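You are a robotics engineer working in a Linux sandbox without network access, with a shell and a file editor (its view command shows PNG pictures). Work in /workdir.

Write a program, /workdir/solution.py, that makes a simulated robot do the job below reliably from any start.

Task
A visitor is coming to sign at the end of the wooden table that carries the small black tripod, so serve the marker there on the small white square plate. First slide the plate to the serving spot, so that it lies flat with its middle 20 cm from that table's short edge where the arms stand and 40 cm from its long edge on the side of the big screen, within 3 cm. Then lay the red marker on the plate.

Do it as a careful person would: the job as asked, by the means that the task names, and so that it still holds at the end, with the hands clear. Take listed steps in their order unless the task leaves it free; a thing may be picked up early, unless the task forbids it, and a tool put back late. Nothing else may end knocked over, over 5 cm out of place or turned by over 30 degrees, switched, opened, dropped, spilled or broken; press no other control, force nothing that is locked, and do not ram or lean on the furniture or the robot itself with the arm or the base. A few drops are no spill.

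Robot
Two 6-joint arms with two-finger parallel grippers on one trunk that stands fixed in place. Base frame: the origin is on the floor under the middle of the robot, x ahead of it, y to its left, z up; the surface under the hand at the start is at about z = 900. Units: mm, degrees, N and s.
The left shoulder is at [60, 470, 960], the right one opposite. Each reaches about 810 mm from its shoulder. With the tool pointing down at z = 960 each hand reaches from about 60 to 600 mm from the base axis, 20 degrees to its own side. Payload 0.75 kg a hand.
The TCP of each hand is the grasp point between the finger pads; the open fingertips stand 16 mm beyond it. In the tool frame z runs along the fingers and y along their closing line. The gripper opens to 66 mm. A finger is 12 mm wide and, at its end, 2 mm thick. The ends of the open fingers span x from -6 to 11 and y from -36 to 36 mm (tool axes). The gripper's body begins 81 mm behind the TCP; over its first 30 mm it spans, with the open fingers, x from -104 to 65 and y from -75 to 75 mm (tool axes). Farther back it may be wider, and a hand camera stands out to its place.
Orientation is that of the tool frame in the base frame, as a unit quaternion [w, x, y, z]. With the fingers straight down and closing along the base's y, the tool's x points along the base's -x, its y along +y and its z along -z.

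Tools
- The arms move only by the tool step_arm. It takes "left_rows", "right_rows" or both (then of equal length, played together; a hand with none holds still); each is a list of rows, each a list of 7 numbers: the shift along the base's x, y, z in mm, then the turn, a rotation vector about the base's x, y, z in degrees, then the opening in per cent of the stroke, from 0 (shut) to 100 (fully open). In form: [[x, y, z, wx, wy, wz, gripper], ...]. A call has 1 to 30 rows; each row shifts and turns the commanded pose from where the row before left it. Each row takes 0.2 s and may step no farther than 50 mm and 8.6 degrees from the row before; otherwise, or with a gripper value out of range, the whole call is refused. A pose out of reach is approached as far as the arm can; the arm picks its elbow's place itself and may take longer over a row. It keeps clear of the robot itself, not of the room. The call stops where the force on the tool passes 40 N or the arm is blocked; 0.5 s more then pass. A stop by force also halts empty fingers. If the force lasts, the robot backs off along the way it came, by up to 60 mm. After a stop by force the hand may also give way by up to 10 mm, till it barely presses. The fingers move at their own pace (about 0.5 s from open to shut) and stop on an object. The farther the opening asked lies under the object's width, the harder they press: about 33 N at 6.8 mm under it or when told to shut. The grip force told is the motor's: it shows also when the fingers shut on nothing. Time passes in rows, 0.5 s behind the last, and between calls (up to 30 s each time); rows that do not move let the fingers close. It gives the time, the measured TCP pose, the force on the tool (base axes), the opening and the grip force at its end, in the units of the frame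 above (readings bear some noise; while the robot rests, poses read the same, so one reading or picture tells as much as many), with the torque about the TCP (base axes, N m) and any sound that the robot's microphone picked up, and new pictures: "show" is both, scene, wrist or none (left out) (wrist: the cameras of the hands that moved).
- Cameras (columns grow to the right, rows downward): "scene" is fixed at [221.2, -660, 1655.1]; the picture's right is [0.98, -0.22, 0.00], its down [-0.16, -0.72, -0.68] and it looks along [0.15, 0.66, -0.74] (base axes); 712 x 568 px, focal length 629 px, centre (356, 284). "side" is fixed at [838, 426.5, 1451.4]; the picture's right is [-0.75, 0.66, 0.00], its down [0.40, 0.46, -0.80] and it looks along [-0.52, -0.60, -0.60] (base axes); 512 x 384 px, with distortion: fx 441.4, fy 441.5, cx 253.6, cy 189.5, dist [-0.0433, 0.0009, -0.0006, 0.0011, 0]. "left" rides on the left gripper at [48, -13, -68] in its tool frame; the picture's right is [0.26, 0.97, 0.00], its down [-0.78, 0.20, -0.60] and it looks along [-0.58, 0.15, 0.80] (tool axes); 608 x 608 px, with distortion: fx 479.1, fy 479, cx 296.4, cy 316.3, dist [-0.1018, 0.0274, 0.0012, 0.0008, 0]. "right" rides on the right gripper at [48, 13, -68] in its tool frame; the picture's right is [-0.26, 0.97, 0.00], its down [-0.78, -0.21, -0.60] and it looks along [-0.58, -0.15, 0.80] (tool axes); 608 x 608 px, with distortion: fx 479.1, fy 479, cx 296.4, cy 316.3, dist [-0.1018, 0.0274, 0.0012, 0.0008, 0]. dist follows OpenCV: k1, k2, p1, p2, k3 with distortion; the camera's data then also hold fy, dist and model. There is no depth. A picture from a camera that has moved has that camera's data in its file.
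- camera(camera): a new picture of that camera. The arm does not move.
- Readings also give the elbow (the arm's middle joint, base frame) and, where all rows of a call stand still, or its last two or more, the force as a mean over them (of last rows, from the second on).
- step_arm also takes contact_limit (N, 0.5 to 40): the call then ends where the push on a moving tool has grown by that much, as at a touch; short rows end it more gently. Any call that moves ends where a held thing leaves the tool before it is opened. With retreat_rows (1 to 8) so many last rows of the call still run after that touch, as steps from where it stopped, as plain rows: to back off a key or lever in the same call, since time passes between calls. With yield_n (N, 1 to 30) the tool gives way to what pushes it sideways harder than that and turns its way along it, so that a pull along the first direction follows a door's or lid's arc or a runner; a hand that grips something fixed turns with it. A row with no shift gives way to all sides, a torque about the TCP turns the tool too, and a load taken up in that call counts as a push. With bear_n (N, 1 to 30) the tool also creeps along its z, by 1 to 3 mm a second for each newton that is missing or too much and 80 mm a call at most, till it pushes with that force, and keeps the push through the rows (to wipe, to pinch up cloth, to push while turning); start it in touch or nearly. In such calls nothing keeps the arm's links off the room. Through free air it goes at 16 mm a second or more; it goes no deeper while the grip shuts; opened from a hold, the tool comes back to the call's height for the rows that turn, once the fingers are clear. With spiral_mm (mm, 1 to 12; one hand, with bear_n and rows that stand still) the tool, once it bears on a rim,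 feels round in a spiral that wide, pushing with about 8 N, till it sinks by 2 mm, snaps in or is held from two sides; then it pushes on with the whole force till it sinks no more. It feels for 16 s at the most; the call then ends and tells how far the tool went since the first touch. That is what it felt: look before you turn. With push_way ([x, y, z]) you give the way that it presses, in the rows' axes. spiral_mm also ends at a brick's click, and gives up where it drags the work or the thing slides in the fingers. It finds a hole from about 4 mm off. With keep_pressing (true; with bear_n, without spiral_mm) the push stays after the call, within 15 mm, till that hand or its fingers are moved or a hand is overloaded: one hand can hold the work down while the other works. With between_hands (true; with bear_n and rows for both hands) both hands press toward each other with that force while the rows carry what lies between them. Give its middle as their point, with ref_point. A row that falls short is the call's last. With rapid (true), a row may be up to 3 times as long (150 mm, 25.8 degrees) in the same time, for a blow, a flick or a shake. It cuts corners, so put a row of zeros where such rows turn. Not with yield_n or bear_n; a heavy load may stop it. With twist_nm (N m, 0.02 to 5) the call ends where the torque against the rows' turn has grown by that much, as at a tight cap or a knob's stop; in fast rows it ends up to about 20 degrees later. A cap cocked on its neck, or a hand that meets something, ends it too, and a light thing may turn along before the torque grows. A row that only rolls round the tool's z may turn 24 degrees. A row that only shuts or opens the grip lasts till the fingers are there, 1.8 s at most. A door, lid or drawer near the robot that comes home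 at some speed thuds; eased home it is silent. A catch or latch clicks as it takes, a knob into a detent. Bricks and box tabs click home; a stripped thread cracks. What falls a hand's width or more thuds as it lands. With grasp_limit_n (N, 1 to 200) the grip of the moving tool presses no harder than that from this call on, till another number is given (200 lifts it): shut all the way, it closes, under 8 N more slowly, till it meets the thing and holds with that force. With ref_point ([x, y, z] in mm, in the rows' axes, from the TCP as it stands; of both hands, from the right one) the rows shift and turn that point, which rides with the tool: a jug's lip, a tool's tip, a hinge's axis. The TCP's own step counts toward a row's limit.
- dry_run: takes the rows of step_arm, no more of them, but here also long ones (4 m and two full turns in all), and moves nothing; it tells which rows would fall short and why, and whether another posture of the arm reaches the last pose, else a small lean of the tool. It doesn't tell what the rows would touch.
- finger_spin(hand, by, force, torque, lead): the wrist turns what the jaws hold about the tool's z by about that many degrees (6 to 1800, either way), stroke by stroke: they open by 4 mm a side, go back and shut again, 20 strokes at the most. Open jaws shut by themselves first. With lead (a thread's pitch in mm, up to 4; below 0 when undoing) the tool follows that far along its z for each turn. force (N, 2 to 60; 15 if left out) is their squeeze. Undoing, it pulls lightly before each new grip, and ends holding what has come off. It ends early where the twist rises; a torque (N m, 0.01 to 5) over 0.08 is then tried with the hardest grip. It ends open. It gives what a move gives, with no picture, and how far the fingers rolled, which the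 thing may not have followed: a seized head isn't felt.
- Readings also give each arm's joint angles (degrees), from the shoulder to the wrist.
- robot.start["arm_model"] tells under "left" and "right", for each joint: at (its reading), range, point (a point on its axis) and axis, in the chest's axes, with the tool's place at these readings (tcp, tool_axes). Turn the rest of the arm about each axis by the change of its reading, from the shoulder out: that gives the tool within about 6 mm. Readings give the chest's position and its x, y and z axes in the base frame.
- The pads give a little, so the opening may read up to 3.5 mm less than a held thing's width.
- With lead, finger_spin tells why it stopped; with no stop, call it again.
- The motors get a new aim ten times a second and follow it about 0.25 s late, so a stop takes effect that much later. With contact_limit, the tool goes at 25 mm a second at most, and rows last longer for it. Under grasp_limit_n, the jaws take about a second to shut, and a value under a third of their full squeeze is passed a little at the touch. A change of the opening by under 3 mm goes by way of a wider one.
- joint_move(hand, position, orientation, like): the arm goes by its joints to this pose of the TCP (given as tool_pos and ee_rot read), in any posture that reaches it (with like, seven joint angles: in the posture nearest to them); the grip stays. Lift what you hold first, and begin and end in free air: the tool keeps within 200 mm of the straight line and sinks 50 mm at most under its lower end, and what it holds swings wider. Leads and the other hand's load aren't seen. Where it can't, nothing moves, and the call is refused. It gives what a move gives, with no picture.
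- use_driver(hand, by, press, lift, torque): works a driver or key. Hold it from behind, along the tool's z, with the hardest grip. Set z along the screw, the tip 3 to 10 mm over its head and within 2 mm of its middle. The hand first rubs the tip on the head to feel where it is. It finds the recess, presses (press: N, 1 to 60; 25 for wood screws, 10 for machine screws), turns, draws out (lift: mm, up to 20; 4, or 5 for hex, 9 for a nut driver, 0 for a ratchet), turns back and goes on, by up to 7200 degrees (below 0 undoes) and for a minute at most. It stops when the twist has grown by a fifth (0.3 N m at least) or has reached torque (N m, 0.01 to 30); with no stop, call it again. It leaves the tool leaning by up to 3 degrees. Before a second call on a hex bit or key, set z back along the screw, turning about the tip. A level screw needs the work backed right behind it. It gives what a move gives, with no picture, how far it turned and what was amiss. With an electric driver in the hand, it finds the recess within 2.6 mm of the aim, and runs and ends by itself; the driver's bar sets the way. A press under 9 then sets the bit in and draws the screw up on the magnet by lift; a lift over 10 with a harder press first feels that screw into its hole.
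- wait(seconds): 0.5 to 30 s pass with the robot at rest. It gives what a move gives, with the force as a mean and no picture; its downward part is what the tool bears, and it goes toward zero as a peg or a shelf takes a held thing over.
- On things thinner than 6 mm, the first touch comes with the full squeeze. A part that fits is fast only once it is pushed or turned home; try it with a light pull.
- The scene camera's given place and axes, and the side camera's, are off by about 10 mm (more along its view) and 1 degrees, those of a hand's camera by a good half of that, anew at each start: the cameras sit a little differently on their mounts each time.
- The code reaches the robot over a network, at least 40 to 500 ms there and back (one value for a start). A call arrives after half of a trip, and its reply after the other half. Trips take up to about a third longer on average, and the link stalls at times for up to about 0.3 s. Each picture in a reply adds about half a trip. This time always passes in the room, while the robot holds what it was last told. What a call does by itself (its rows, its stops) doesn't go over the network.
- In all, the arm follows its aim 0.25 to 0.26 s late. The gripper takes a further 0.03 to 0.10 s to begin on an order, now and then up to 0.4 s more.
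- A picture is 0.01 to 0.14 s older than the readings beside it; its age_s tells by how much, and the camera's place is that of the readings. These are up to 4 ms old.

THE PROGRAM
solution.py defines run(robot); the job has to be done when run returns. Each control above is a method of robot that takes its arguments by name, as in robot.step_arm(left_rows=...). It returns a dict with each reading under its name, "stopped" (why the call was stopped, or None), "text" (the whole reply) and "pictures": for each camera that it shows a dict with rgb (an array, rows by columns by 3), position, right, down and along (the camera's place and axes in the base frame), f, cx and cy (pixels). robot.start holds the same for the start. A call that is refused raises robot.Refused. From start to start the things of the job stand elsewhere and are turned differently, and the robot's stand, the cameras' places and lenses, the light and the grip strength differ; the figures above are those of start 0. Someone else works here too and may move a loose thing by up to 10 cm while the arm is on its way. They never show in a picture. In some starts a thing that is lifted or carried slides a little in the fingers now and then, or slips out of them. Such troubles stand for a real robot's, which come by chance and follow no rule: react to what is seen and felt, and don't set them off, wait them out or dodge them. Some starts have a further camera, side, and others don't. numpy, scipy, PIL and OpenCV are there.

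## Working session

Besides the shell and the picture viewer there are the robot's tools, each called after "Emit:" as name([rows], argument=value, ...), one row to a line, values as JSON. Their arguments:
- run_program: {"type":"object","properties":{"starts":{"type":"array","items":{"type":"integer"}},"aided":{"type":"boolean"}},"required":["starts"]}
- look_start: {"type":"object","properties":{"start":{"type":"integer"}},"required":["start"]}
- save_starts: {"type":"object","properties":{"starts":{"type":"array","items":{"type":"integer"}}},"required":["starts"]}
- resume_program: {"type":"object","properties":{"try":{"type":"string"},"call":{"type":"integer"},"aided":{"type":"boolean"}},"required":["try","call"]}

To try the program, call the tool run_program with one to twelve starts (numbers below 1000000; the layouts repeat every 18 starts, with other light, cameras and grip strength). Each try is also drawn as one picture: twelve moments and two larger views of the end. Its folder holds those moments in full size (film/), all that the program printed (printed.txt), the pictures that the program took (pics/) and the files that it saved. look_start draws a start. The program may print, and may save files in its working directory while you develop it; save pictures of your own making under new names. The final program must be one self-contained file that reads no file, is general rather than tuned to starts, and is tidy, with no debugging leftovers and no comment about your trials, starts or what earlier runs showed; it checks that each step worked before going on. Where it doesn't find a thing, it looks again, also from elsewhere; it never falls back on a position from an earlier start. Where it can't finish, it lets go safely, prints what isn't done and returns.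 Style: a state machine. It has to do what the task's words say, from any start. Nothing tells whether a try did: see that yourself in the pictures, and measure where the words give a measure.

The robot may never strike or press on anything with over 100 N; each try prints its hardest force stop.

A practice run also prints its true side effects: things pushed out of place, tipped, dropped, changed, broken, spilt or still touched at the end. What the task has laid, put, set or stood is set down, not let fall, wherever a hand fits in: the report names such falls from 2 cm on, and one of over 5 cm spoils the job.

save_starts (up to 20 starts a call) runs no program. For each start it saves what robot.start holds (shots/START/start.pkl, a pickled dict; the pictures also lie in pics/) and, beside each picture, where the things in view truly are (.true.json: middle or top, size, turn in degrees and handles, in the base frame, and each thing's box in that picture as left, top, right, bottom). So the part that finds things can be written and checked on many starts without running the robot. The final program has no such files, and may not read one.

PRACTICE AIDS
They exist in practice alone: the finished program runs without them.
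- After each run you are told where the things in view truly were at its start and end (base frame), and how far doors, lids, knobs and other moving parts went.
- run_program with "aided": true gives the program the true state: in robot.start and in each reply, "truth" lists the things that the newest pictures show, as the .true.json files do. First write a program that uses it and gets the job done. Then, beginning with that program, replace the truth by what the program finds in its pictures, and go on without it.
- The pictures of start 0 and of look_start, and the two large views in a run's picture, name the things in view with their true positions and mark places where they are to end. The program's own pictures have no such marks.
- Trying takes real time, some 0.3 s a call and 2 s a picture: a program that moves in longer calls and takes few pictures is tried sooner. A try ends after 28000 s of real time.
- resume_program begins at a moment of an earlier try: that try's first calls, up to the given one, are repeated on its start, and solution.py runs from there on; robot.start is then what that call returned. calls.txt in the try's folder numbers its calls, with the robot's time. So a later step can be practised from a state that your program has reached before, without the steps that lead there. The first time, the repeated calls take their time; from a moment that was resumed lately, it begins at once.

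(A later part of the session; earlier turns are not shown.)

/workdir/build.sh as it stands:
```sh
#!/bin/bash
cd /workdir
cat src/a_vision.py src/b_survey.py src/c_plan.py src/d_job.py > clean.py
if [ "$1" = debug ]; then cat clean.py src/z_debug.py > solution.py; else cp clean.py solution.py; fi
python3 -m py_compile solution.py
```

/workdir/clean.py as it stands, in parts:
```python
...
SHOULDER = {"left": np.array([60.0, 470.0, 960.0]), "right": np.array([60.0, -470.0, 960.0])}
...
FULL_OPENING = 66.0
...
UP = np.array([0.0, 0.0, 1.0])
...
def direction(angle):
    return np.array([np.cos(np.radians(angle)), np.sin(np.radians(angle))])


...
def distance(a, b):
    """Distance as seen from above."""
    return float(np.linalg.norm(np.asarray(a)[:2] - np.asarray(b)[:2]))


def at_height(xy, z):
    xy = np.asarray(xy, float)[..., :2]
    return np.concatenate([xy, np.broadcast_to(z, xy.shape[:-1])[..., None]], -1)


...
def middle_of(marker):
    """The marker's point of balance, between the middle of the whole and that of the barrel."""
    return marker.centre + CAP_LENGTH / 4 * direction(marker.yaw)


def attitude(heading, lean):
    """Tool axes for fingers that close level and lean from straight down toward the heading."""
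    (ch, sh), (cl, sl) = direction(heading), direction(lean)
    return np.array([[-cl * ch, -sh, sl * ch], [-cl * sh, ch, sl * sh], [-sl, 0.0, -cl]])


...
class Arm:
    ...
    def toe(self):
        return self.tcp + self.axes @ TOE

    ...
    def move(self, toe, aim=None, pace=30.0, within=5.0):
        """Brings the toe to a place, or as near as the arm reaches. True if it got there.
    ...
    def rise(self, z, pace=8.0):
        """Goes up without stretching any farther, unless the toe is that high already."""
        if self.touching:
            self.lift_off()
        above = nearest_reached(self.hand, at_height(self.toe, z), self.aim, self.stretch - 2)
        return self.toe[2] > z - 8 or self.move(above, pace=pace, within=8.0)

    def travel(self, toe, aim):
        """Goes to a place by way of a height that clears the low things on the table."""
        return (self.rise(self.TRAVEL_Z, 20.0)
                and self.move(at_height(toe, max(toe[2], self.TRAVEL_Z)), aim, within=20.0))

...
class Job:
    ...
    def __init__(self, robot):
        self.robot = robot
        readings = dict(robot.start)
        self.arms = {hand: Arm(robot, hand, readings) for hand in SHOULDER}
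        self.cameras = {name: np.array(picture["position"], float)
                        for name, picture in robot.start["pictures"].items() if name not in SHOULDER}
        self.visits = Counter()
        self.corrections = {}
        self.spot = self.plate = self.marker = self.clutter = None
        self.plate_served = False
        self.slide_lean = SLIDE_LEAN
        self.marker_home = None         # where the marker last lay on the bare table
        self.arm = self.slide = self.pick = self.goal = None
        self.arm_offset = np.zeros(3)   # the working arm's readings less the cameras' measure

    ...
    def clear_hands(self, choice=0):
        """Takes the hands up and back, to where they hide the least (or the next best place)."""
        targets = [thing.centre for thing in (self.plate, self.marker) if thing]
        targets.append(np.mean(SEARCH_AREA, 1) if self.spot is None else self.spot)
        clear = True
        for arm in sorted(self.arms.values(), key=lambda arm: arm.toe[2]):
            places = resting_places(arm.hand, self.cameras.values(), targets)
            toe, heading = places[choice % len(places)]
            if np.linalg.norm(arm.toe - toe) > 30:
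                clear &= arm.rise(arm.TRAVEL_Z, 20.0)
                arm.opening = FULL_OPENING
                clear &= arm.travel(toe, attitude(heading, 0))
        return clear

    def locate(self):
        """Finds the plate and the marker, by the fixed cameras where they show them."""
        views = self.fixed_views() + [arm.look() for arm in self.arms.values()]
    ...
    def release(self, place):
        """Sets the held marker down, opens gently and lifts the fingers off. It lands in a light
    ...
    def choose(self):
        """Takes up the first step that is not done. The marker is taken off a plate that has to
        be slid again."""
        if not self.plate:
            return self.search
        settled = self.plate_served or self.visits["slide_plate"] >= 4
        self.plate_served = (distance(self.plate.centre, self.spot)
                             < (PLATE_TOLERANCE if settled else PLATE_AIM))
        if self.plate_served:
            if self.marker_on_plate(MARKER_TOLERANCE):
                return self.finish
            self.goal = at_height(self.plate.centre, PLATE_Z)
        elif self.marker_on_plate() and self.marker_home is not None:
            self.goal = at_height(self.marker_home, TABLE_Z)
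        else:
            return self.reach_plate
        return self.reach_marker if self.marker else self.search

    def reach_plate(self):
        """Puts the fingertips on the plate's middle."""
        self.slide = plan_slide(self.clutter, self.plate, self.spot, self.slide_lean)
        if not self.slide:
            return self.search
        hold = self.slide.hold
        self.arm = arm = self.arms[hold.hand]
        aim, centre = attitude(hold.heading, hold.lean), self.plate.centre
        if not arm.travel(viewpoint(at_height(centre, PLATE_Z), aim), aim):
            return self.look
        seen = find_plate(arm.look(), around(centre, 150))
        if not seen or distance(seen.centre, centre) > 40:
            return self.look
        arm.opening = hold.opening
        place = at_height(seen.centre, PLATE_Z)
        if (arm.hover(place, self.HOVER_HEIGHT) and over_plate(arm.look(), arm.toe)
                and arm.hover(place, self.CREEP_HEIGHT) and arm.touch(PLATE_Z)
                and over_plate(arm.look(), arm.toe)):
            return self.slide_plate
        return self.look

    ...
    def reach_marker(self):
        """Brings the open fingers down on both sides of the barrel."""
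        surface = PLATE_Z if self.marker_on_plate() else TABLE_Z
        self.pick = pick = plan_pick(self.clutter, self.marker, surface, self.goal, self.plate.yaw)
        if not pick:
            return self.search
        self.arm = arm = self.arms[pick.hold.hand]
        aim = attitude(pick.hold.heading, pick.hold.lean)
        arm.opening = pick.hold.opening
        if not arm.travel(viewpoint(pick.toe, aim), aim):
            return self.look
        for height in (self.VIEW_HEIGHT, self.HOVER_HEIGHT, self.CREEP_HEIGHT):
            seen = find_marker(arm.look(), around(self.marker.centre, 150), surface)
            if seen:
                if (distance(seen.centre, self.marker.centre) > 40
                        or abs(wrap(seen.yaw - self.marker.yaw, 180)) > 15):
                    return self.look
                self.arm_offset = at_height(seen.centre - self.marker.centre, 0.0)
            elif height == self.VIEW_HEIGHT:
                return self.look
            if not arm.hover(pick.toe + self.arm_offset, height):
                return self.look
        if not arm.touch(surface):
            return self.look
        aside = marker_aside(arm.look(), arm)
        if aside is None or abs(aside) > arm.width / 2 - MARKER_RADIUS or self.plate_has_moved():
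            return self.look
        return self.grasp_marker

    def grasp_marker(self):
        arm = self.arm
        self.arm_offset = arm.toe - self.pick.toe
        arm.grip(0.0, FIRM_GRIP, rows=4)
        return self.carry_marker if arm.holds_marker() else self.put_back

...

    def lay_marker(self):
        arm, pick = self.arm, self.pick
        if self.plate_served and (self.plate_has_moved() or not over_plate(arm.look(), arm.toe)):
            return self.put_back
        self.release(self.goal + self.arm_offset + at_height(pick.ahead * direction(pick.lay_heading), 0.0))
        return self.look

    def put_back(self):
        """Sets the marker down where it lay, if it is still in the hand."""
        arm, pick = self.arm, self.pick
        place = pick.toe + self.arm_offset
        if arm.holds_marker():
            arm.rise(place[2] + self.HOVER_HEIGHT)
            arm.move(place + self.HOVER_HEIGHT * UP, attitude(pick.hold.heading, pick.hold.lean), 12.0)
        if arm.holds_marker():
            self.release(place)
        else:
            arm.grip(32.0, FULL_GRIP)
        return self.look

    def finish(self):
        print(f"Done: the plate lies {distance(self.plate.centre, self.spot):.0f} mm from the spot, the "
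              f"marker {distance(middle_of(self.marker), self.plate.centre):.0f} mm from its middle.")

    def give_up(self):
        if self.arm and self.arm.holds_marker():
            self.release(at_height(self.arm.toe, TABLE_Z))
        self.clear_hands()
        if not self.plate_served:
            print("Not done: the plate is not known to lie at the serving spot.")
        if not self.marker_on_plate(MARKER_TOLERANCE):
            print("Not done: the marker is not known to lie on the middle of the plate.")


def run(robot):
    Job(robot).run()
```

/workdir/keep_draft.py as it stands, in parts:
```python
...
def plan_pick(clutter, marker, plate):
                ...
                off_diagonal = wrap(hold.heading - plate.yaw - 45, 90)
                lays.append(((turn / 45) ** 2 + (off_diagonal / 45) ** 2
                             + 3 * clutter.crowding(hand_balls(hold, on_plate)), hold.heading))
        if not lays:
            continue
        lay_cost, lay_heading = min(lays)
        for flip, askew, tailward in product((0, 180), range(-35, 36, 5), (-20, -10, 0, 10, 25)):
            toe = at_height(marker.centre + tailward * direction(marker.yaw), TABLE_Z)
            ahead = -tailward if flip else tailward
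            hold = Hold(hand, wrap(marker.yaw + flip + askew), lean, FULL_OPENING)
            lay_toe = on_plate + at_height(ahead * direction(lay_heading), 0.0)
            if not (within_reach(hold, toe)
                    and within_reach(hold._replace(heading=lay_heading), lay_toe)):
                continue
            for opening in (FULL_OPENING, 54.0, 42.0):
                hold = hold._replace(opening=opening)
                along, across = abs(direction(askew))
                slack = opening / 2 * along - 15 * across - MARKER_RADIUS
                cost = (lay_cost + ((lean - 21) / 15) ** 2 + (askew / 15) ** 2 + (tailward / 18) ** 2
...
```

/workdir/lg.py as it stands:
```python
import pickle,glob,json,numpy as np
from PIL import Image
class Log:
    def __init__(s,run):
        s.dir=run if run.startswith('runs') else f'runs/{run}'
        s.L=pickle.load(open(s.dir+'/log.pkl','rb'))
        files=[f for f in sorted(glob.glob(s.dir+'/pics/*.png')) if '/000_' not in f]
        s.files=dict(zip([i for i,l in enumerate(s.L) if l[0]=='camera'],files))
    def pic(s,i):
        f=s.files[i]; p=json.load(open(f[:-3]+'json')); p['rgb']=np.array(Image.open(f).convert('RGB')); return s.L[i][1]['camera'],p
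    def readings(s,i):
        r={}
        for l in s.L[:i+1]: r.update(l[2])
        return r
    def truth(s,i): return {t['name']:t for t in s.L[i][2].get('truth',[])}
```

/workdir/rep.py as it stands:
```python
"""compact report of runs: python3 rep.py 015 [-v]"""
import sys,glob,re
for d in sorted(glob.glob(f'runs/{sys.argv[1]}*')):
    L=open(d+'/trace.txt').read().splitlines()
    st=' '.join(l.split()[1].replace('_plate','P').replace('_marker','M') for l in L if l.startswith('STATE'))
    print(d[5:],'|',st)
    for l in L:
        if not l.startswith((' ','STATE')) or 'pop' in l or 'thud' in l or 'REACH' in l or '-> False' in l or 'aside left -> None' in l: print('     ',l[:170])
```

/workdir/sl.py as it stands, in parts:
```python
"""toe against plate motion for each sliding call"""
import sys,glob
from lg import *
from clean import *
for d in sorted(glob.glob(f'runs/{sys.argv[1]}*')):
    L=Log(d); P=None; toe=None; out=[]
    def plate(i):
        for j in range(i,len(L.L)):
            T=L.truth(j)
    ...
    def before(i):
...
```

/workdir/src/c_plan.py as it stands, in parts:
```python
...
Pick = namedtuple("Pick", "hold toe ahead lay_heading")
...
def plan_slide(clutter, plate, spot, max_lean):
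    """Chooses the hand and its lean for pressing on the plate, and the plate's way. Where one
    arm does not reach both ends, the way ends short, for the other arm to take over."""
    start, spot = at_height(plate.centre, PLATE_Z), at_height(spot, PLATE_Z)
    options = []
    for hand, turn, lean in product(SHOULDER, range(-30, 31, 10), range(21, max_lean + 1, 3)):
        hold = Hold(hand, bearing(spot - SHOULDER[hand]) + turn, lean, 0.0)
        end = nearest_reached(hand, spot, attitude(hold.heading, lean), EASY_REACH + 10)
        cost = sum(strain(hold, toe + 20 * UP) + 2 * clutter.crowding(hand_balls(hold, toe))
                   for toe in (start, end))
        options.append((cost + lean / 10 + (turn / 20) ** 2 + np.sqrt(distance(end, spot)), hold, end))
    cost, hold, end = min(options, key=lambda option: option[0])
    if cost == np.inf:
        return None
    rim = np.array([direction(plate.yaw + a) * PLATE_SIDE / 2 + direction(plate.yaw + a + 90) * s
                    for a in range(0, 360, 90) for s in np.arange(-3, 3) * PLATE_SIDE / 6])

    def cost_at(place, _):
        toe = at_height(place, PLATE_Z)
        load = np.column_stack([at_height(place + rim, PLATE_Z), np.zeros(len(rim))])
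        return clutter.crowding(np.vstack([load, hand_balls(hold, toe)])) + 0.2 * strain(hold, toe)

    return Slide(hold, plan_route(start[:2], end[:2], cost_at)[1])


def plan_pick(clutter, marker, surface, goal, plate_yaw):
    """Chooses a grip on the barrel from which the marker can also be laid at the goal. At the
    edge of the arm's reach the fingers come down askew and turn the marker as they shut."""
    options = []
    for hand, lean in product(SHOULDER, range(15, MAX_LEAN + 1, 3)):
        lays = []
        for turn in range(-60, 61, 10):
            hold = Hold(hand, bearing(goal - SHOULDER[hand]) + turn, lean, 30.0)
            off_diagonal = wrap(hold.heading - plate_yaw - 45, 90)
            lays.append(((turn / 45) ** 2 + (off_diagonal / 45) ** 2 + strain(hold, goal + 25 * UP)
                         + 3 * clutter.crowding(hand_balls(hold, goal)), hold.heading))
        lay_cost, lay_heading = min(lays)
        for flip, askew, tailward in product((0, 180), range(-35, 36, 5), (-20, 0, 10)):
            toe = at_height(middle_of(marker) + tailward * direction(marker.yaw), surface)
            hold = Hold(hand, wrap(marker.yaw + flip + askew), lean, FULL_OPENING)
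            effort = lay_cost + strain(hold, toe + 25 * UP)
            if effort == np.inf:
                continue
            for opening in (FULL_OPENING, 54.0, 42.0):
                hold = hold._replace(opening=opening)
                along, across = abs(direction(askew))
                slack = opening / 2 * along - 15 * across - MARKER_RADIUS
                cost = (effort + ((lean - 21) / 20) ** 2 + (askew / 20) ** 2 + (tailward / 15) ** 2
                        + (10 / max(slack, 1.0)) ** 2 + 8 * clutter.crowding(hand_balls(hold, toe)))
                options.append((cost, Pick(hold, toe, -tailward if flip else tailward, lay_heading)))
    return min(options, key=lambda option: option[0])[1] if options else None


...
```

Emit:
run_program(starts=[111,121,7,14,15,16,17,18], aided=true)

```text
start 111: the program ran to its end; ended at 130 s after 81 calls; force stops 0; side effects: none; picture: runs/024_start111/film.png
truly, at the start (base frame, mm): coaster with transfer middle [394.0, -179.0, 903.0], turned 136.0 degrees; maple table top top [450.0, -160.0, 900.0], turned -90.0 degrees; red marker middle [656.0, 180.0, 907.0], turned -74.0 degrees; depth camera middle [454.0, 187.0, 919.0], turned -74.0 degrees; marker cap middle [598.0, 163.0, 907.0], turned -74.0 degrees; delivery slip middle [472.0, 472.0, 900.0], its own corners [[429.0, 573.0, 900.0], [455.0, 364.0, 901.0], [515.0, 371.0, 901.0], [489.0, 580.0, 900.0]], 100% lying open; keypad ent key middle [654.0, 286.0, 921.0], slid to -0.0 (shut 0.0, open 4.0); keypad point key middle [655.0, 305.0, 921.0], slid to -0.0 (shut 0.0, open 4.0); keypad zero key middle [655.0, 334.0, 921.0], slid to -0.0 (shut 0.0, open 4.0); table tripod second leg middle [667.0, -211.0, 940.0],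 turned to -0.0 degrees (shut 0.0, open 48.0); keypad tab key middle [678.0, 285.0, 921.0], slid to -0.0 (shut 0.0, open 4.0); keypad three key middle [678.0, 304.0, 921.0], slid to -0.0 (shut 0.0, open 4.0); keypad two key middle [679.0, 323.0, 921.0], slid to -0.0 (shut 0.0, open 4.0); right key middle [656.0, 368.0, 921.0], slid to -0.0 (shut 0.0, open 4.0); keypad sum key middle [701.0, 285.0, 921.0], slid to -0.0 (shut 0.0, open 4.0)
truly, at the end (base frame, mm): coaster with transfer middle [495.0, -4.0, 903.0], turned 134.0 degrees; maple table top top [450.0, -160.0, 900.0], turned -90.0 degrees; red marker middle [496.0, -22.0, 913.0], turned -158.0 degrees; depth camera middle [454.0, 187.0, 919.0], turned -74.0 degrees; delivery slip middle [472.0, 472.0, 900.0], its own corners [[429.0, 573.0, 900.0], [455.0, 364.0, 901.0], [515.0, 371.0, 901.0], [489.0, 580.0, 900.0]], 100% lying open; marker cap middle [473.0, 34.0, 913.0], turned -158.0 degrees; keypad ent key middle [654.0, 286.0, 921.0], slid to -0.0 (shut 0.0, open 4.0); keypad point key middle [655.0, 305.0, 921.0], slid to -0.0 (shut 0.0, open 4.0); wireless keyboard middle [543.0, 520.0, 907.0], turned -87.0 degrees; keypad zero key middle [655.0, 334.0, 921.0], slid to -0.0 (shut 0.0, open 4.0); table tripod second leg middle [667.0, -211.0, 940.0], turned to -0.0 degrees (shut 0.0, open 48.0); right key middle [656.0, 368.0, 921.0], slid to -0.0 (shut 0.0, open 4.0); down key middle [657.0, 387.0, 921.0], slid to -0.0 (shut 0.0, open 4.0); keypad tab key middle [678.0, 285.0, 921.0], slid to -0.0 (shut 0.0, open 4.0); keypad three key middle [678.0, 304.0, 921.0], slid to -0.0 (shut 0.0, open 4.0); keypad two key middle [679.0, 323.0, 921.0], slid to -0.0 (shut 0.0, open 4.0)
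truly, parts that move: keypad ent key slides from 0 (shut) to 4 (open) mm: -0 at the start, -0 to -0 on the way, -0 at the end; keypad point key slides from 0 (shut) to 4 (open) mm: -0 at the start, -0 to -0 on the way, -0 at the end; keypad zero key slides from 0 (shut) to 4 (open) mm: -0 at the start, -0 to -0 on the way, -0 at the end; table tripod second leg turns from 0 (shut) to 48 (open) degrees: -0 at the start, -0 to -0 on the way, -0 at the end; keypad tab key slides from 0 (shut) to 4 (open) mm: -0 at the start, -0 to -0 on the way, -0 at the end; keypad three key slides from 0 (shut) to 4 (open) mm: -0 at the start, -0 to -0 on the way, -0 at the end; keypad two key slides from 0 (shut) to 4 (open) mm: -0 at the start, -0 to -0 on the way, -0 at the end; right key slides from 0 (shut) to 4 (open) mm: -0 at the start, -0 to -0 on the way, -0 at the end
Done: the plate lies 6 mm from the spot, the marker 9 mm from its middle.

start 121: the program ran to its end; ended at 164 s after 79 calls; force stops 0; side effects: none; picture: runs/024_start121/film.png
truly, at the start (base frame, mm): coaster with transfer middle [492.0, -172.0, 903.0], turned 149.0 degrees; maple table top top [450.0, -160.0, 900.0], turned -90.0 degrees; red marker middle [656.0, 180.0, 907.0], turned -74.0 degrees; depth camera middle [454.0, 187.0, 919.0], turned -74.0 degrees; marker cap middle [598.0, 163.0, 907.0], turned -74.0 degrees; table tripod second leg middle [667.0, -211.0, 940.0], turned to -0.0 degrees (shut 0.0, open 48.0)
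truly, at the end (base frame, mm): coaster with transfer middle [493.0, -6.0, 903.0], turned 148.0 degrees; maple table top top [450.0, -160.0, 900.0], turned -90.0 degrees; red marker middle [492.0, -27.0, 913.0], turned -150.0 degrees; depth camera middle [454.0, 187.0, 919.0], turned -74.0 degrees; delivery slip middle [472.0, 472.0, 900.0], its own corners [[429.0, 573.0, 900.0], [455.0, 364.0, 901.0], [515.0, 371.0, 901.0], [489.0, 580.0, 900.0]], 100% lying open; marker cap middle [462.0, 26.0, 913.0], turned -150.0 degrees; keypad ent key middle [654.0, 286.0, 921.0], slid to -0.0 (shut 0.0, open 4.0); keypad point key middle [655.0, 305.0, 921.0], slid to -0.0 (shut 0.0, open 4.0); wireless keyboard middle [543.0, 520.0, 907.0], turned -87.0 degrees; keypad zero key middle [655.0, 334.0, 921.0], slid to -0.0 (shut 0.0, open 4.0); right key middle [656.0, 368.0, 921.0], slid to -0.0 (shut 0.0, open 4.0); down key middle [657.0, 387.0, 921.0], slid to -0.0 (shut 0.0, open 4.0); keypad tab key middle [678.0, 285.0, 921.0], slid to -0.0 (shut 0.0, open 4.0); keypad three key middle [678.0, 304.0, 921.0], slid to -0.0 (shut 0.0, open 4.0); left key middle [657.0, 406.0, 921.0], slid to -0.0 (shut 0.0, open 4.0); keypad two key middle [679.0, 323.0, 921.0], slid to -0.0 (shut 0.0, open 4.0)
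truly, parts that move: table tripod second leg turns from 0 (shut) to 48 (open) degrees: -0 at the start, -0 to -0 on the way, -0 at the end; keypad ent key slides from 0 (shut) to 4 (open) mm: -0 at the start, -0 to -0 on the way, -0 at the end; keypad point key slides from 0 (shut) to 4 (open) mm: -0 at the start, -0 to -0 on the way, -0 at the end; keypad zero key slides from 0 (shut) to 4 (open) mm: -0 at the start, -0 to -0 on the way, -0 at the end; right key slides from 0 (shut) to 4 (open) mm: -0 at the start, -0 to -0 on the way, -0 at the end; down key slides from 0 (shut) to 4 (open) mm: -0 at the start, -0 to -0 on the way, -0 at the end; keypad tab key slides from 0 (shut) to 4 (open) mm: -0 at the start, -0 to -0 on the way, -0 at the end; keypad three key slides from 0 (shut) to 4 (open) mm: -0 at the start, -0 to -0 on the way, -0 at the end
Done: the plate lies 6 mm from the spot, the marker 14 mm from its middle.

start 7: the program ran to its end; ended at 187 s after 112 calls; force stops 0; side effects: none; picture: runs/024_start7/film.png
truly, at the start (base frame, mm): coaster with transfer middle [607.0, -216.0, 903.0], turned -21.0 degrees; maple table top top [500.0, -110.0, 900.0], turned -90.0 degrees; red marker middle [706.0, 230.0, 907.0], turned -74.0 degrees; depth camera middle [504.0, 237.0, 919.0], turned -74.0 degrees; marker cap middle [648.0, 213.0, 907.0], turned -74.0 degrees
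truly, at the end (base frame, mm): coaster with transfer middle [551.0, 50.0, 903.0], turned -20.0 degrees; maple table top top [500.0, -110.0, 900.0], turned -90.0 degrees; red marker middle [564.0, 53.0, 913.0], turned -139.0 degrees; depth camera middle [504.0, 237.0, 919.0], turned -74.0 degrees; marker cap middle [525.0, 99.0, 913.0], turned -139.0 degrees; delivery slip middle [522.0, 522.0, 900.0], its own corners [[480.0, 622.0, 900.0], [505.0, 414.0, 901.0], [565.0, 421.0, 901.0], [539.0, 630.0, 900.0]], 100% lying open; keypad ent key middle [704.0, 336.0, 921.0], slid to -0.0 (shut 0.0, open 4.0); keypad point key middle [705.0, 355.0, 921.0], slid to -0.0 (shut 0.0, open 4.0); keypad zero key middle [705.0, 383.0, 921.0], slid to -0.0 (shut 0.0, open 4.0); wireless keyboard middle [593.0, 570.0, 907.0], turned -87.0 degrees; table tripod second leg middle [717.0, -161.0, 940.0], turned to -0.0 degrees (shut 0.0, open 48.0); keypad tab key middle [728.0, 335.0, 921.0], slid to -0.0 (shut 0.0, open 4.0); keypad three key middle [728.0, 354.0, 921.0], slid to -0.0 (shut 0.0, open 4.0); down key middle [707.0, 437.0, 921.0], slid to -0.0 (shut 0.0, open 4.0)
truly, parts that move: table tripod second leg turns from 0 (shut) to 48 (open) degrees: -0 at the start, -0 to -0 on the way, -0 at the end; keypad ent key slides from 0 (shut) to 4 (open) mm: -0 at the start, -0 to -0 on the way, -0 at the end; keypad point key slides from 0 (shut) to 4 (open) mm: -0 at the start, -0 to -0 on the way, -0 at the end; keypad zero key slides from 0 (shut) to 4 (open) mm: -0 at the start, -0 to -0 on the way, -0 at the end; right key slides from 0 (shut) to 4 (open) mm: -0 at the start, -0 to -0 on the way, -0 at the end; keypad tab key slides from 0 (shut) to 4 (open) mm: -0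 at the start, -0 to -0 on the way, -0 at the end; keypad three key slides from 0 (shut) to 4 (open) mm: -0 at the start, -0 to -0 on the way, -0 at the end; down key slides from 0 (shut) to 4 (open) mm: -0 at the start, -0 to -0 on the way, -0 at the end
Done: the plate lies 2 mm from the spot, the marker 15 mm from its middle.

start 14: the program ran to its end; ended at 133 s after 80 calls; force stops 0; side effects: none; picture: runs/024_start14/film.png
truly, at the start (base frame, mm): coaster with transfer middle [436.0, -168.0, 903.0], turned 142.0 degrees; maple table top top [400.0, -210.0, 900.0], turned -90.0 degrees; red marker middle [606.0, 130.0, 907.0], turned -74.0 degrees; depth camera middle [404.0, 137.0, 919.0], turned -74.0 degrees; marker cap middle [548.0, 113.0, 907.0], turned -74.0 degrees; table tripod second leg middle [617.0, -261.0, 940.0], turned to -0.0 degrees (shut 0.0, open 48.0); table tripod middle [677.0, -225.0, 1007.0], turned -90.0 degrees; table tripod first leg middle [668.0, -156.0, 940.0], turned to -0.0 degrees (shut 0.0, open 48.0); keypad ent key middle [604.0, 236.0, 921.0], slid to -0.0 (shut 0.0, open 4.0); keypad point key middle [605.0, 255.0, 921.0], slid to -0.0 (shut 0.0, open 4.0); delivery slip middle [422.0, 422.0, 900.0], its own corners [[380.0, 522.0, 900.0], [405.0, 314.0, 901.0], [465.0, 321.0, 901.0], [439.0, 530.0, 900.0]], 100% lying open; keypad tab key middle [628.0, 235.0, 921.0], slid to -0.0 (shut 0.0, open 4.0); keypad zero key middle [605.0, 283.0, 921.0], slid to -0.0 (shut 0.0, open 4.0); keypad three key middle [628.0, 254.0, 921.0], slid to -0.0 (shut 0.0, open 4.0); keypad two key middle [629.0, 273.0, 921.0], slid to -0.0 (shut 0.0, open 4.0); keypad sum key middle [651.0, 235.0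, 921.0], slid to -0.0 (shut 0.0, open 4.0)
truly, at the end (base frame, mm): coaster with transfer middle [447.0, -51.0, 903.0], turned 142.0 degrees; maple table top top [400.0, -210.0, 900.0], turned -90.0 degrees; red marker middle [456.0, -68.0, 913.0], turned -155.0 degrees; depth camera middle [404.0, 137.0, 919.0], turned -74.0 degrees; delivery slip middle [422.0, 422.0, 900.0], its own corners [[380.0, 522.0, 900.0], [405.0, 314.0, 901.0], [465.0, 321.0, 901.0], [439.0, 530.0, 900.0]], 100% lying open; wireless keyboard middle [493.0, 470.0, 907.0], turned -87.0 degrees; keypad zero key middle [605.0, 283.0, 921.0], slid to -0.0 (shut 0.0, open 4.0); keypad point key middle [605.0, 255.0, 921.0], slid to -0.0 (shut 0.0, open 4.0); keypad ent key middle [604.0, 236.0, 921.0], slid to -0.0 (shut 0.0, open 4.0); table tripod second leg middle [617.0, -261.0, 940.0], turned to -0.0 degrees (shut 0.0, open 48.0); right key middle [606.0, 318.0, 921.0], slid to -0.0 (shut 0.0, open 4.0); down key middle [607.0, 337.0, 921.0], slid to -0.0 (shut 0.0, open 4.0); left key middle [607.0, 356.0, 921.0], slid to -0.0 (shut 0.0, open 4.0); marker cap middle [431.0, -13.0, 913.0], turned -155.0 degrees; keypad two key middle [629.0, 273.0, 921.0], slid to -0.0 (shut 0.0, open 4.0); keypad three key middle [628.0, 254.0, 921.0], slid to -0.0 (shut 0.0, open 4.0)
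truly, parts that move: table tripod second leg turns from 0 (shut) to 48 (open) degrees: -0 at the start, -0 to -0 on the way, -0 at the end; table tripod first leg turns from 0 (shut) to 48 (open) degrees: -0 at the start, -0 to -0 on the way, -0 at the end; keypad ent key slides from 0 (shut) to 4 (open) mm: -0 at the start, -0 to -0 on the way, -0 at the end; keypad point key slides from 0 (shut) to 4 (open) mm: -0 at the start, -0 to -0 on the way, -0 at the end; keypad tab key slides from 0 (shut) to 4 (open) mm: -0 at the start, -0 to -0 on the way, -0 at the end; keypad zero key slides from 0 (shut) to 4 (open) mm: -0 at the start, -0 to -0 on the way, -0 at the end; keypad three key slides from 0 (shut) to 4 (open) mm: -0 at the start, -0 to -0 on the way, -0 at the end; keypad two key slides from 0 (shut) to 4 (open) mm: -0 at the start, -0 to -0 on the way, -0 at the end
Done: the plate lies 4 mm from the spot, the marker 9 mm from its middle.

start 15: the program ran to its end; ended at 123 s after 78 calls; force stops 0; side effects: none; picture: runs/024_start15/film.png
truly, at the start (base frame, mm): coaster with transfer middle [449.0, -234.0, 903.0], turned 47.0 degrees; maple table top top [450.0, -160.0, 900.0], turned -90.0 degrees; red marker middle [656.0, 180.0, 907.0], turned -74.0 degrees; depth camera middle [454.0, 187.0, 919.0], turned -74.0 degrees; marker cap middle [598.0, 163.0, 907.0], turned -74.0 degrees; keypad ent key middle [654.0, 286.0, 921.0], slid to -0.0 (shut 0.0, open 4.0)
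truly, at the end (base frame, mm): coaster with transfer middle [495.0, 0.0, 903.0], turned 48.0 degrees; maple table top top [450.0, -160.0, 900.0], turned -90.0 degrees; red marker middle [492.0, -22.0, 913.0], turned -158.0 degrees; depth camera middle [454.0, 187.0, 919.0], turned -74.0 degrees; delivery slip middle [472.0, 472.0, 900.0], its own corners [[430.0, 572.0, 900.0], [455.0, 364.0, 901.0], [515.0, 371.0, 901.0], [489.0, 580.0, 900.0]], 100% lying open; marker cap middle [469.0, 34.0, 913.0], turned -158.0 degrees; keypad ent key middle [654.0, 286.0, 921.0], slid to -0.0 (shut 0.0, open 4.0); wireless keyboard middle [543.0, 520.0, 907.0], turned -87.0 degrees; keypad point key middle [655.0, 305.0, 921.0], slid to -0.0 (shut 0.0, open 4.0); keypad zero key middle [655.0, 333.0, 921.0], slid to -0.0 (shut 0.0, open 4.0); right key middle [656.0, 368.0, 921.0], slid to -0.0 (shut 0.0, open 4.0); down key middle [657.0, 387.0, 921.0], slid to -0.0 (shut 0.0, open 4.0); table tripod second leg middle [667.0, -211.0, 940.0], turned to -0.0 degrees (shut 0.0, open 48.0); keypad tab key middle [678.0, 285.0, 921.0], slid to -0.0 (shut 0.0, open 4.0); keypad three key middle [678.0, 304.0, 921.0], slid to -0.0 (shut 0.0, open 4.0); left key middle [657.0, 406.0, 921.0], slid to -0.0 (shut 0.0, open 4.0)
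truly, parts that move: keypad ent key slides from 0 (shut) to 4 (open) mm: -0 at the start, -0 to -0 on the way, -0 at the end; table tripod second leg turns from 0 (shut) to 48 (open) degrees: -0 at the start, -0 to -0 on the way, -0 at the end; table tripod first leg turns from 0 (shut) to 48 (open) degrees: -0 at the start, -0 to -0 on the way, -0 at the end; keypad point key slides from 0 (shut) to 4 (open) mm: -0 at the start, -0 to -0 on the way, -0 at the end; keypad zero key slides from 0 (shut) to 4 (open) mm: -0 at the start, -0 to -0 on the way, -0 at the end; right key slides from 0 (shut) to 4 (open) mm: -0 at the start, -0 to -0 on the way, -0 at the end; down key slides from 0 (shut) to 4 (open) mm: -0 at the start, -0 to -0 on the way, -0 at the end; keypad tab key slides from 0 (shut) to 4 (open) mm: -0 at the start, -0 to -0 on the way, -0 at the end
Done: the plate lies 5 mm from the spot, the marker 15 mm from its middle.

start 16: the program ran to its end; ended at 138 s after 78 calls; force stops 0; side effects: none; picture: runs/024_start16/film.png
truly, at the start (base frame, mm): coaster with transfer middle [524.0, -119.0, 903.0], turned 108.0 degrees; maple table top top [400.0, -110.0, 900.0], turned -90.0 degrees; red marker middle [606.0, 230.0, 907.0], turned -74.0 degrees; depth camera middle [404.0, 237.0, 919.0], turned -74.0 degrees; marker cap middle [548.0, 213.0, 907.0], turned -74.0 degrees; keypad ent key middle [604.0, 336.0, 921.0], slid to -0.0 (shut 0.0, open 4.0); keypad point key middle [605.0, 355.0, 921.0], slid to -0.0 (shut 0.0, open 4.0); keypad tab key middle [628.0, 335.0, 921.0], slid to -0.0 (shut 0.0, open 4.0); keypad zero key middle [605.0, 383.0, 921.0], slid to -0.0 (shut 0.0, open 4.0); keypad three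 key middle [628.0, 354.0, 921.0], slid to -0.0 (shut 0.0, open 4.0); keypad two key middle [629.0, 373.0, 921.0], slid to -0.0 (shut 0.0, open 4.0); keypad sum key middle [651.0, 335.0, 921.0], slid to -0.0 (shut 0.0, open 4.0); right key middle [606.0, 418.0, 921.0], slid to -0.0 (shut 0.0, open 4.0); delivery slip middle [422.0, 522.0, 900.0], its own corners [[380.0, 622.0, 900.0], [405.0, 414.0, 901.0], [465.0, 421.0, 901.0], [439.0, 630.0, 900.0]], 100% lying open; keypad one key middle [629.0, 392.0, 921.0], slid to -0.0 (shut 0.0, open 4.0); keypad six key middle [652.0, 354.0, 921.0], slid to -0.0 (shut 0.0, open 4.0)
truly, at the end (base frame, mm): coaster with transfer middle [450.0, 57.0, 903.0], turned 109.0 degrees; maple table top top [400.0, -110.0, 900.0], turned -90.0 degrees; red marker middle [456.0, 57.0, 913.0], turned -122.0 degrees; depth camera middle [404.0, 237.0, 919.0], turned -74.0 degrees; marker cap middle [405.0, 89.0, 913.0], turned -122.0 degrees; delivery slip middle [422.0, 522.0, 900.0], its own corners [[380.0, 622.0, 900.0], [405.0, 414.0, 901.0], [465.0, 421.0, 901.0], [439.0, 630.0, 900.0]], 100% lying open; keypad ent key middle [604.0, 336.0, 921.0], slid to -0.0 (shut 0.0, open 4.0); keypad point key middle [605.0, 355.0, 921.0], slid to -0.0 (shut 0.0, open 4.0); keypad zero key middle [605.0, 383.0, 921.0], slid to -0.0 (shut 0.0, open 4.0); keypad tab key middle [628.0, 335.0, 921.0], slid to -0.0 (shut 0.0, open 4.0); keypad three key middle [628.0, 354.0, 921.0], slid to -0.0 (shut 0.0, open 4.0); right key middle [606.0, 418.0, 921.0], slid to -0.0 (shut 0.0, open 4.0); keypad two key middle [629.0, 373.0, 921.0], slid to -0.0 (shut 0.0, open 4.0); down key middle [607.0, 437.0, 921.0], slid to -0.0 (shut 0.0, open 4.0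); keypad one key middle [629.0, 392.0, 921.0], slid to -0.0 (shut 0.0, open 4.0); keypad sum key middle [651.0, 335.0, 921.0], slid to -0.0 (shut 0.0, open 4.0)
truly, parts that move: keypad ent key slides from 0 (shut) to 4 (open) mm: -0 at the start, -0 to -0 on the way, -0 at the end; keypad point key slides from 0 (shut) to 4 (open) mm: -0 at the start, -0 to -0 on the way, -0 at the end; keypad tab key slides from 0 (shut) to 4 (open) mm: -0 at the start, -0 to -0 on the way, -0 at the end; keypad zero key slides from 0 (shut) to 4 (open) mm: -0 at the start, -0 to -0 on the way, -0 at the end; keypad three key slides from 0 (shut) to 4 (open) mm: -0 at the start, -0 to -0 on the way, -0 at the end; keypad two key slides from 0 (shut) to 4 (open) mm: -0 at the start, -0 to -0 on the way, -0 at the end; keypad sum key slides from 0 (shut) to 4 (open) mm: -0 at the start, -0 to -0 on the way, -0 at the end; right key slides from 0 (shut) to 4 (open) mm: -0 at the start, -0 to -0 on the way, -0 at the end
Done: the plate lies 6 mm from the spot, the marker 7 mm from its middle.

start 17: the program ran to its end; ended at 133 s after 81 calls; force stops 0; side effects: none; picture: runs/024_start17/film.png
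truly, at the start (base frame, mm): coaster with transfer middle [409.0, -236.0, 903.0], turned -93.0 degrees; maple table top top [400.0, -110.0, 900.0], turned -90.0 degrees; red marker middle [606.0, 230.0, 907.0], turned -74.0 degrees; depth camera middle [404.0, 237.0, 919.0], turned -74.0 degrees; marker cap middle [548.0, 213.0, 907.0], turned -74.0 degrees; keypad ent key middle [604.0, 336.0, 921.0], slid to -0.0 (shut 0.0, open 4.0); keypad point key middle [605.0, 355.0, 921.0], slid to -0.0 (shut 0.0, open 4.0)
truly, at the end (base frame, mm): coaster with transfer middle [447.0, 47.0, 903.0], turned -95.0 degrees; maple table top top [400.0, -110.0, 900.0], turned -90.0 degrees; red marker middle [451.0, 35.0, 913.0], turned -138.0 degrees; depth camera middle [404.0, 237.0, 919.0], turned -74.0 degrees; marker cap middle [411.0, 80.0, 913.0], turned -138.0 degrees; delivery slip middle [422.0, 522.0, 900.0], its own corners [[379.0, 623.0, 900.0], [405.0, 414.0, 901.0], [465.0, 421.0, 901.0], [439.0, 630.0, 900.0]], 100% lying open; keypad ent key middle [604.0, 336.0, 921.0], slid to -0.0 (shut 0.0, open 4.0); keypad point key middle [605.0, 355.0, 921.0], slid to -0.0 (shut 0.0, open 4.0); keypad zero key middle [605.0, 384.0, 921.0], slid to -0.0 (shut 0.0, open 4.0); keypad tab key middle [628.0, 335.0, 921.0], slid to -0.0 (shut 0.0, open 4.0); keypad three key middle [628.0, 354.0, 921.0], slid to -0.0 (shut 0.0, open 4.0); right key middle [606.0, 418.0, 921.0], slid to -0.0 (shut 0.0, open 4.0); keypad two key middle [629.0, 373.0, 921.0], slid to -0.0 (shut 0.0, open 4.0); down key middle [607.0, 437.0, 921.0], slid to -0.0 (shut 0.0, open 4.0); keypad one key middle [629.0, 392.0, 921.0], slid to -0.0 (shut 0.0, open 4.0); keypad sum key middle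 [651.0, 335.0, 921.0], slid to -0.0 (shut 0.0, open 4.0)
truly, parts that move: keypad ent key slides from 0 (shut) to 4 (open) mm: -0 at the start, -0 to -0 on the way, -0 at the end; keypad point key slides from 0 (shut) to 4 (open) mm: -0 at the start, -0 to -0 on the way, -0 at the end; table tripod second leg turns from 0 (shut) to 48 (open) degrees: -0 at the start, -0 to -0 on the way, -0 at the end; keypad zero key slides from 0 (shut) to 4 (open) mm: -0 at the start, -0 to -0 on the way, -0 at the end; keypad tab key slides from 0 (shut) to 4 (open) mm: -0 at the start, -0 to -0 on the way, -0 at the end; keypad three key slides from 0 (shut) to 4 (open) mm: -0 at the start, -0 to -0 on the way, -0 at the end; right key slides from 0 (shut) to 4 (open) mm: -0 at the start, -0 to -0 on the way, -0 at the end; keypad two key slides from 0 (shut) to 4 (open) mm: -0 at the start, -0 to -0 on the way, -0 at the end
Done: the plate lies 5 mm from the spot, the marker 4 mm from its middle.

start 18: the program ran to its end; ended at 128 s after 86 calls; force stops 0; side effects: none; picture: runs/024_start18/film.png
truly, at the start (base frame, mm): coaster with transfer middle [364.0, -144.0, 903.0], turned -34.0 degrees; maple table top top [400.0, -210.0, 900.0], turned -90.0 degrees; red marker middle [606.0, 130.0, 907.0], turned -74.0 degrees; depth camera middle [404.0, 137.0, 919.0], turned -74.0 degrees; marker cap middle [548.0, 113.0, 907.0], turned -74.0 degrees; table tripod second leg middle [617.0, -261.0, 940.0], turned to -0.0 degrees (shut 0.0, open 48.0); table tripod middle [677.0, -225.0, 1007.0], turned -90.0 degrees; table tripod first leg middle [669.0, -156.0, 940.0], turned to -0.0 degrees (shut 0.0, open 48.0); keypad ent key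 middle [604.0, 236.0, 921.0], slid to -0.0 (shut 0.0, open 4.0); delivery slip middle [422.0, 422.0, 900.0], its own corners [[379.0, 523.0, 900.0], [405.0, 314.0, 901.0], [465.0, 321.0, 901.0], [439.0, 530.0, 900.0]], 100% lying open; keypad point key middle [605.0, 255.0, 921.0], slid to -0.0 (shut 0.0, open 4.0); keypad zero key middle [605.0, 284.0, 921.0], slid to -0.0 (shut 0.0, open 4.0); keypad tab key middle [628.0, 235.0, 921.0], slid to -0.0 (shut 0.0, open 4.0); keypad three key middle [628.0, 254.0, 921.0], slid to -0.0 (shut 0.0, open 4.0); keypad two key middle [629.0, 273.0, 921.0], slid to -0.0 (shut 0.0, open 4.0); right key middle [606.0, 318.0, 921.0], slid to -0.0 (shut 0.0, open 4.0)
truly, at the end (base frame, mm): coaster with transfer middle [455.0, -50.0, 903.0], turned -31.0 degrees; maple table top top [400.0, -210.0, 900.0], turned -90.0 degrees; red marker middle [462.0, -49.0, 913.0], turned -141.0 degrees; depth camera middle [404.0, 137.0, 919.0], turned -74.0 degrees; delivery slip middle [422.0, 422.0, 900.0], its own corners [[379.0, 523.0, 900.0], [405.0, 314.0, 901.0], [465.0, 321.0, 901.0], [439.0, 530.0, 900.0]], 100% lying open; wireless keyboard middle [493.0, 470.0, 907.0], turned -87.0 degrees; table tripod second leg middle [617.0, -261.0, 940.0], turned to -0.0 degrees (shut 0.0, open 48.0); keypad zero key middle [605.0, 284.0, 921.0], slid to -0.0 (shut 0.0, open 4.0); keypad point key middle [605.0, 255.0, 921.0], slid to -0.0 (shut 0.0, open 4.0); keypad ent key middle [604.0, 236.0, 921.0], slid to -0.0 (shut 0.0, open 4.0); right key middle [606.0, 318.0, 921.0], slid to -0.0 (shut 0.0, open 4.0); down key middle [607.0, 337.0, 921.0], slid to -0.0 (shut 0.0, open 4.0); left key middle [607.0, 356.0, 921.0], slid to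 -0.0 (shut 0.0, open 4.0); marker cap middle [424.0, -2.0, 913.0], turned -141.0 degrees; right ctrl key middle [608.0, 387.0, 921.0], slid to -0.0 (shut 0.0, open 4.0); keypad two key middle [629.0, 273.0, 921.0], slid to -0.0 (shut 0.0, open 4.0)
truly, parts that move: table tripod second leg turns from 0 (shut) to 48 (open) degrees: -0 at the start, -0 to -0 on the way, -0 at the end; table tripod first leg turns from 0 (shut) to 48 (open) degrees: -0 at the start, -0 to -0 on the way, -0 at the end; keypad ent key slides from 0 (shut) to 4 (open) mm: -0 at the start, -0 to -0 on the way, -0 at the end; keypad point key slides from 0 (shut) to 4 (open) mm: -0 at the start, -0 to -0 on the way, -0 at the end; keypad zero key slides from 0 (shut) to 4 (open) mm: -0 at the start, -0 to -0 on the way, -0 at the end; keypad tab key slides from 0 (shut) to 4 (open) mm: -0 at the start, -0 to -0 on the way, -0 at the end; keypad three key slides from 0 (shut) to 4 (open) mm: -0 at the start, -0 to -0 on the way, -0 at the end; keypad two key slides from 0 (shut) to 4 (open) mm: -0 at the start, -0 to -0 on the way, -0 at the end
Done: the plate lies 4 mm from the spot, the marker 7 mm from its middle.
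```

```bash
cd /workdir; python3 rep.py 024; python3 sl.py 024
```

```text
024_start111 | survey look reachP slideP look reachM graspM carryM layM look finish
      Done: the plate lies 6 mm from the spot, the marker 9 mm from its middle.
024_start121 | survey look reachP slideP look reachM graspM carryM layM look finish
      Done: the plate lies 6 mm from the spot, the marker 14 mm from its middle.
024_start14 | survey look reachP slideP look reachM graspM carryM layM look finish
      Done: the plate lies 4 mm from the spot, the marker 9 mm from its middle.
024_start15 | survey look reachP slideP look reachM graspM carryM layM look finish
      Done: the plate lies 5 mm from the spot, the marker 15 mm from its middle.
024_start16 | survey look reachP slideP look reachM graspM carryM layM look finish
      Done: the plate lies 6 mm from the spot, the marker 7 mm from its middle.
024_start17 | survey look reachP slideP look reachM graspM carryM layM look finish
      Done: the plate lies 5 mm from the spot, the marker 4 mm from its middle.
024_start18 | survey look reachP look reachP slideP look reachM graspM carryM layM look finish
           over_plate right -> False
      Done: the plate lies 4 mm from the spot, the marker 7 mm from its middle.
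024_start7 | survey look reachP slideP look reachP slideP look reachM graspM carryM layM look finish
      Done: the plate lies 2 mm from the spot, the marker 15 mm from its middle.
024_start111 20r toe [53 87] plate [51 86] | 24r toe [55 93] plate [53 90]
024_start121 20r toe [ 8 79] plate [ 8 79] | 24r toe [-1 90] plate [-2 88]
024_start14 20r toe [11 53] plate [11 51] | 24r toe [ 5 67] plate [ 6 66]
024_start15 21r toe [ 29 113] plate [ 28 115] | 25r toe [ 25 120] plate [ 24 121]
024_start16 20r toe [-31  77] plate [-30  75] | 24r toe [-42  98] plate [-41  96]
024_start17 21r toe [ 22 139] plate [ 20 137] | 25r toe [ 20 149] plate [ 19 146]
024_start18 29r toe [37  5] plate [37  6] | 33r toe [48 -2] plate [47 -3]
024_start7 20r toe [-39 108] plate [-39 108] | 24r toe [-48 125] plate [-48 125] | 47l toe [11 10] plate [11 10] | 51l toe [20 16] plate [20 15] | 55l toe [5 5] plate [5 5]
```

View /workdir/runs/024_start111/film.png

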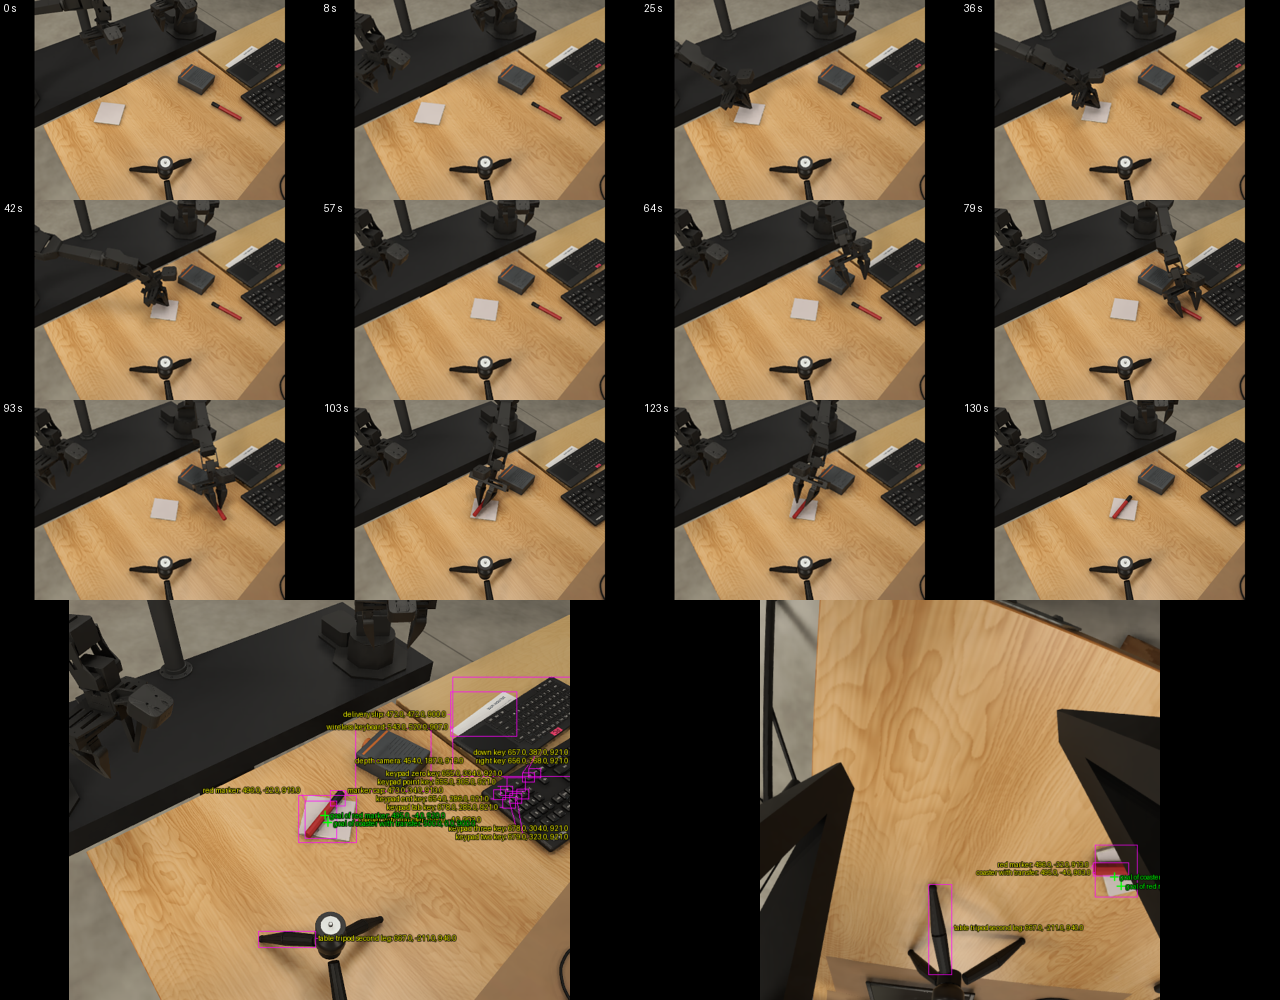

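```bash
cd /workdir; python3 - <<'E'
def sub(p,pairs):
    s=open(p).read()
    for a,b in pairs:
        assert s.count(a)==1,(a,s.count(a))
        s=s.replace(a,b)
    open(p,'w').write(s)
sub('src/d_job.py',[
("""        clear = True
        for arm in sorted""","""        for arm in sorted"""),
("""                clear &= arm.rise(arm.TRAVEL_Z, 20.0)
                arm.opening = FULL_OPENING
                clear &= arm.travel(toe, attitude(heading, 0))
        return clear
""","""                arm.rise(arm.TRAVEL_Z, 20.0)
                arm.opening = FULL_OPENING
                arm.travel(toe, attitude(heading, 0))

    def hands_are_clear(self):
        return all(arm.toe[2] > arm.TRAVEL_Z - 20 for arm in self.arms.values())
"""),
("""        if not self.plate:
            return self.search
""","""        if not self.plate or not self.hands_are_clear():
            return self.search
"""),
("""        self.cameras = {name: np.array(picture["position"], float)
                        for name, picture in robot.start["pictures"].items() if name not in SHOULDER}
""","""        self.cameras = {name: np.array(picture["position"], float)
                        for name, picture in robot.start["pictures"].items()
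                        if name not in SHOULDER}
"""),
('''"""Puts the fingertips on the plate's middle."""''','''"""Puts the shut fingertips on the plate's middle."""'''),
("""        self.release(self.goal + self.arm_offset + at_height(pick.ahead * direction(pick.lay_heading), 0.0))
""","""        off_middle = at_height(pick.ahead * direction(pick.lay_heading), 0.0)
        self.release(self.goal + self.arm_offset + off_middle)
"""),
("""    def lay_marker(self):
""","""    def lay_marker(self):
        \"\"\"Sets it down, if the plate is still under it.\"\"\"
"""),
("""    def grasp_marker(self):
""","""    def grasp_marker(self):
        \"\"\"Shuts the fingers, and feels whether the barrel is between them.\"\"\"
"""),
("""            arm.rise(place[2] + self.HOVER_HEIGHT)
            arm.move(place + self.HOVER_HEIGHT * UP, attitude(pick.hold.heading, pick.hold.lean), 12.0)
""","""            aim = attitude(pick.hold.heading, pick.hold.lean)
            arm.rise(place[2] + self.HOVER_HEIGHT)
            arm.move(place + self.HOVER_HEIGHT * UP, aim, pace=12.0)
"""),
("""        print(f"Done: the plate lies {distance(self.plate.centre, self.spot):.0f} mm from the spot, the "
              f"marker {distance(middle_of(self.marker), self.plate.centre):.0f} mm from its middle.")
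""","""        centre = self.plate.centre
        print(f"Done: the plate lies {distance(centre, self.spot):.0f} mm from the spot, the "
              f"marker {distance(middle_of(self.marker), centre):.0f} mm from its middle.")
"""),
("""    def give_up(self):
""","""    def give_up(self):
        \"\"\"Lets go safely and says what is left undone.\"\"\"
"""),
("""            print("Not done: the marker is not known to lie on the middle of the plate.")
""","""            print("Not done: the marker is not known to lie on the middle of the plate.")
        if not self.hands_are_clear():
            print("Not done: a hand is still near the table.")
"""),
])
sub('src/c_plan.py',[
("""        options.append((cost + lean / 10 + (turn / 20) ** 2 + np.sqrt(distance(end, spot)), hold, end))
""","""        cost += lean / 10 + (turn / 20) ** 2 + np.sqrt(distance(end, spot))
        options.append((cost, hold, end))
"""),
("""                options.append((cost, Pick(hold, toe, -tailward if flip else tailward, lay_heading)))
""","""                ahead = -tailward if flip else tailward
                options.append((cost, Pick(hold, toe, ahead, lay_heading)))
"""),
])
E
./build.sh debug; awk 'length>100{print FILENAME": "FNR": "length}' clean.py; python3 -m pyflakes clean.py 2>&1 | head
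```

```text
python3.13: No module named pyflakes
```

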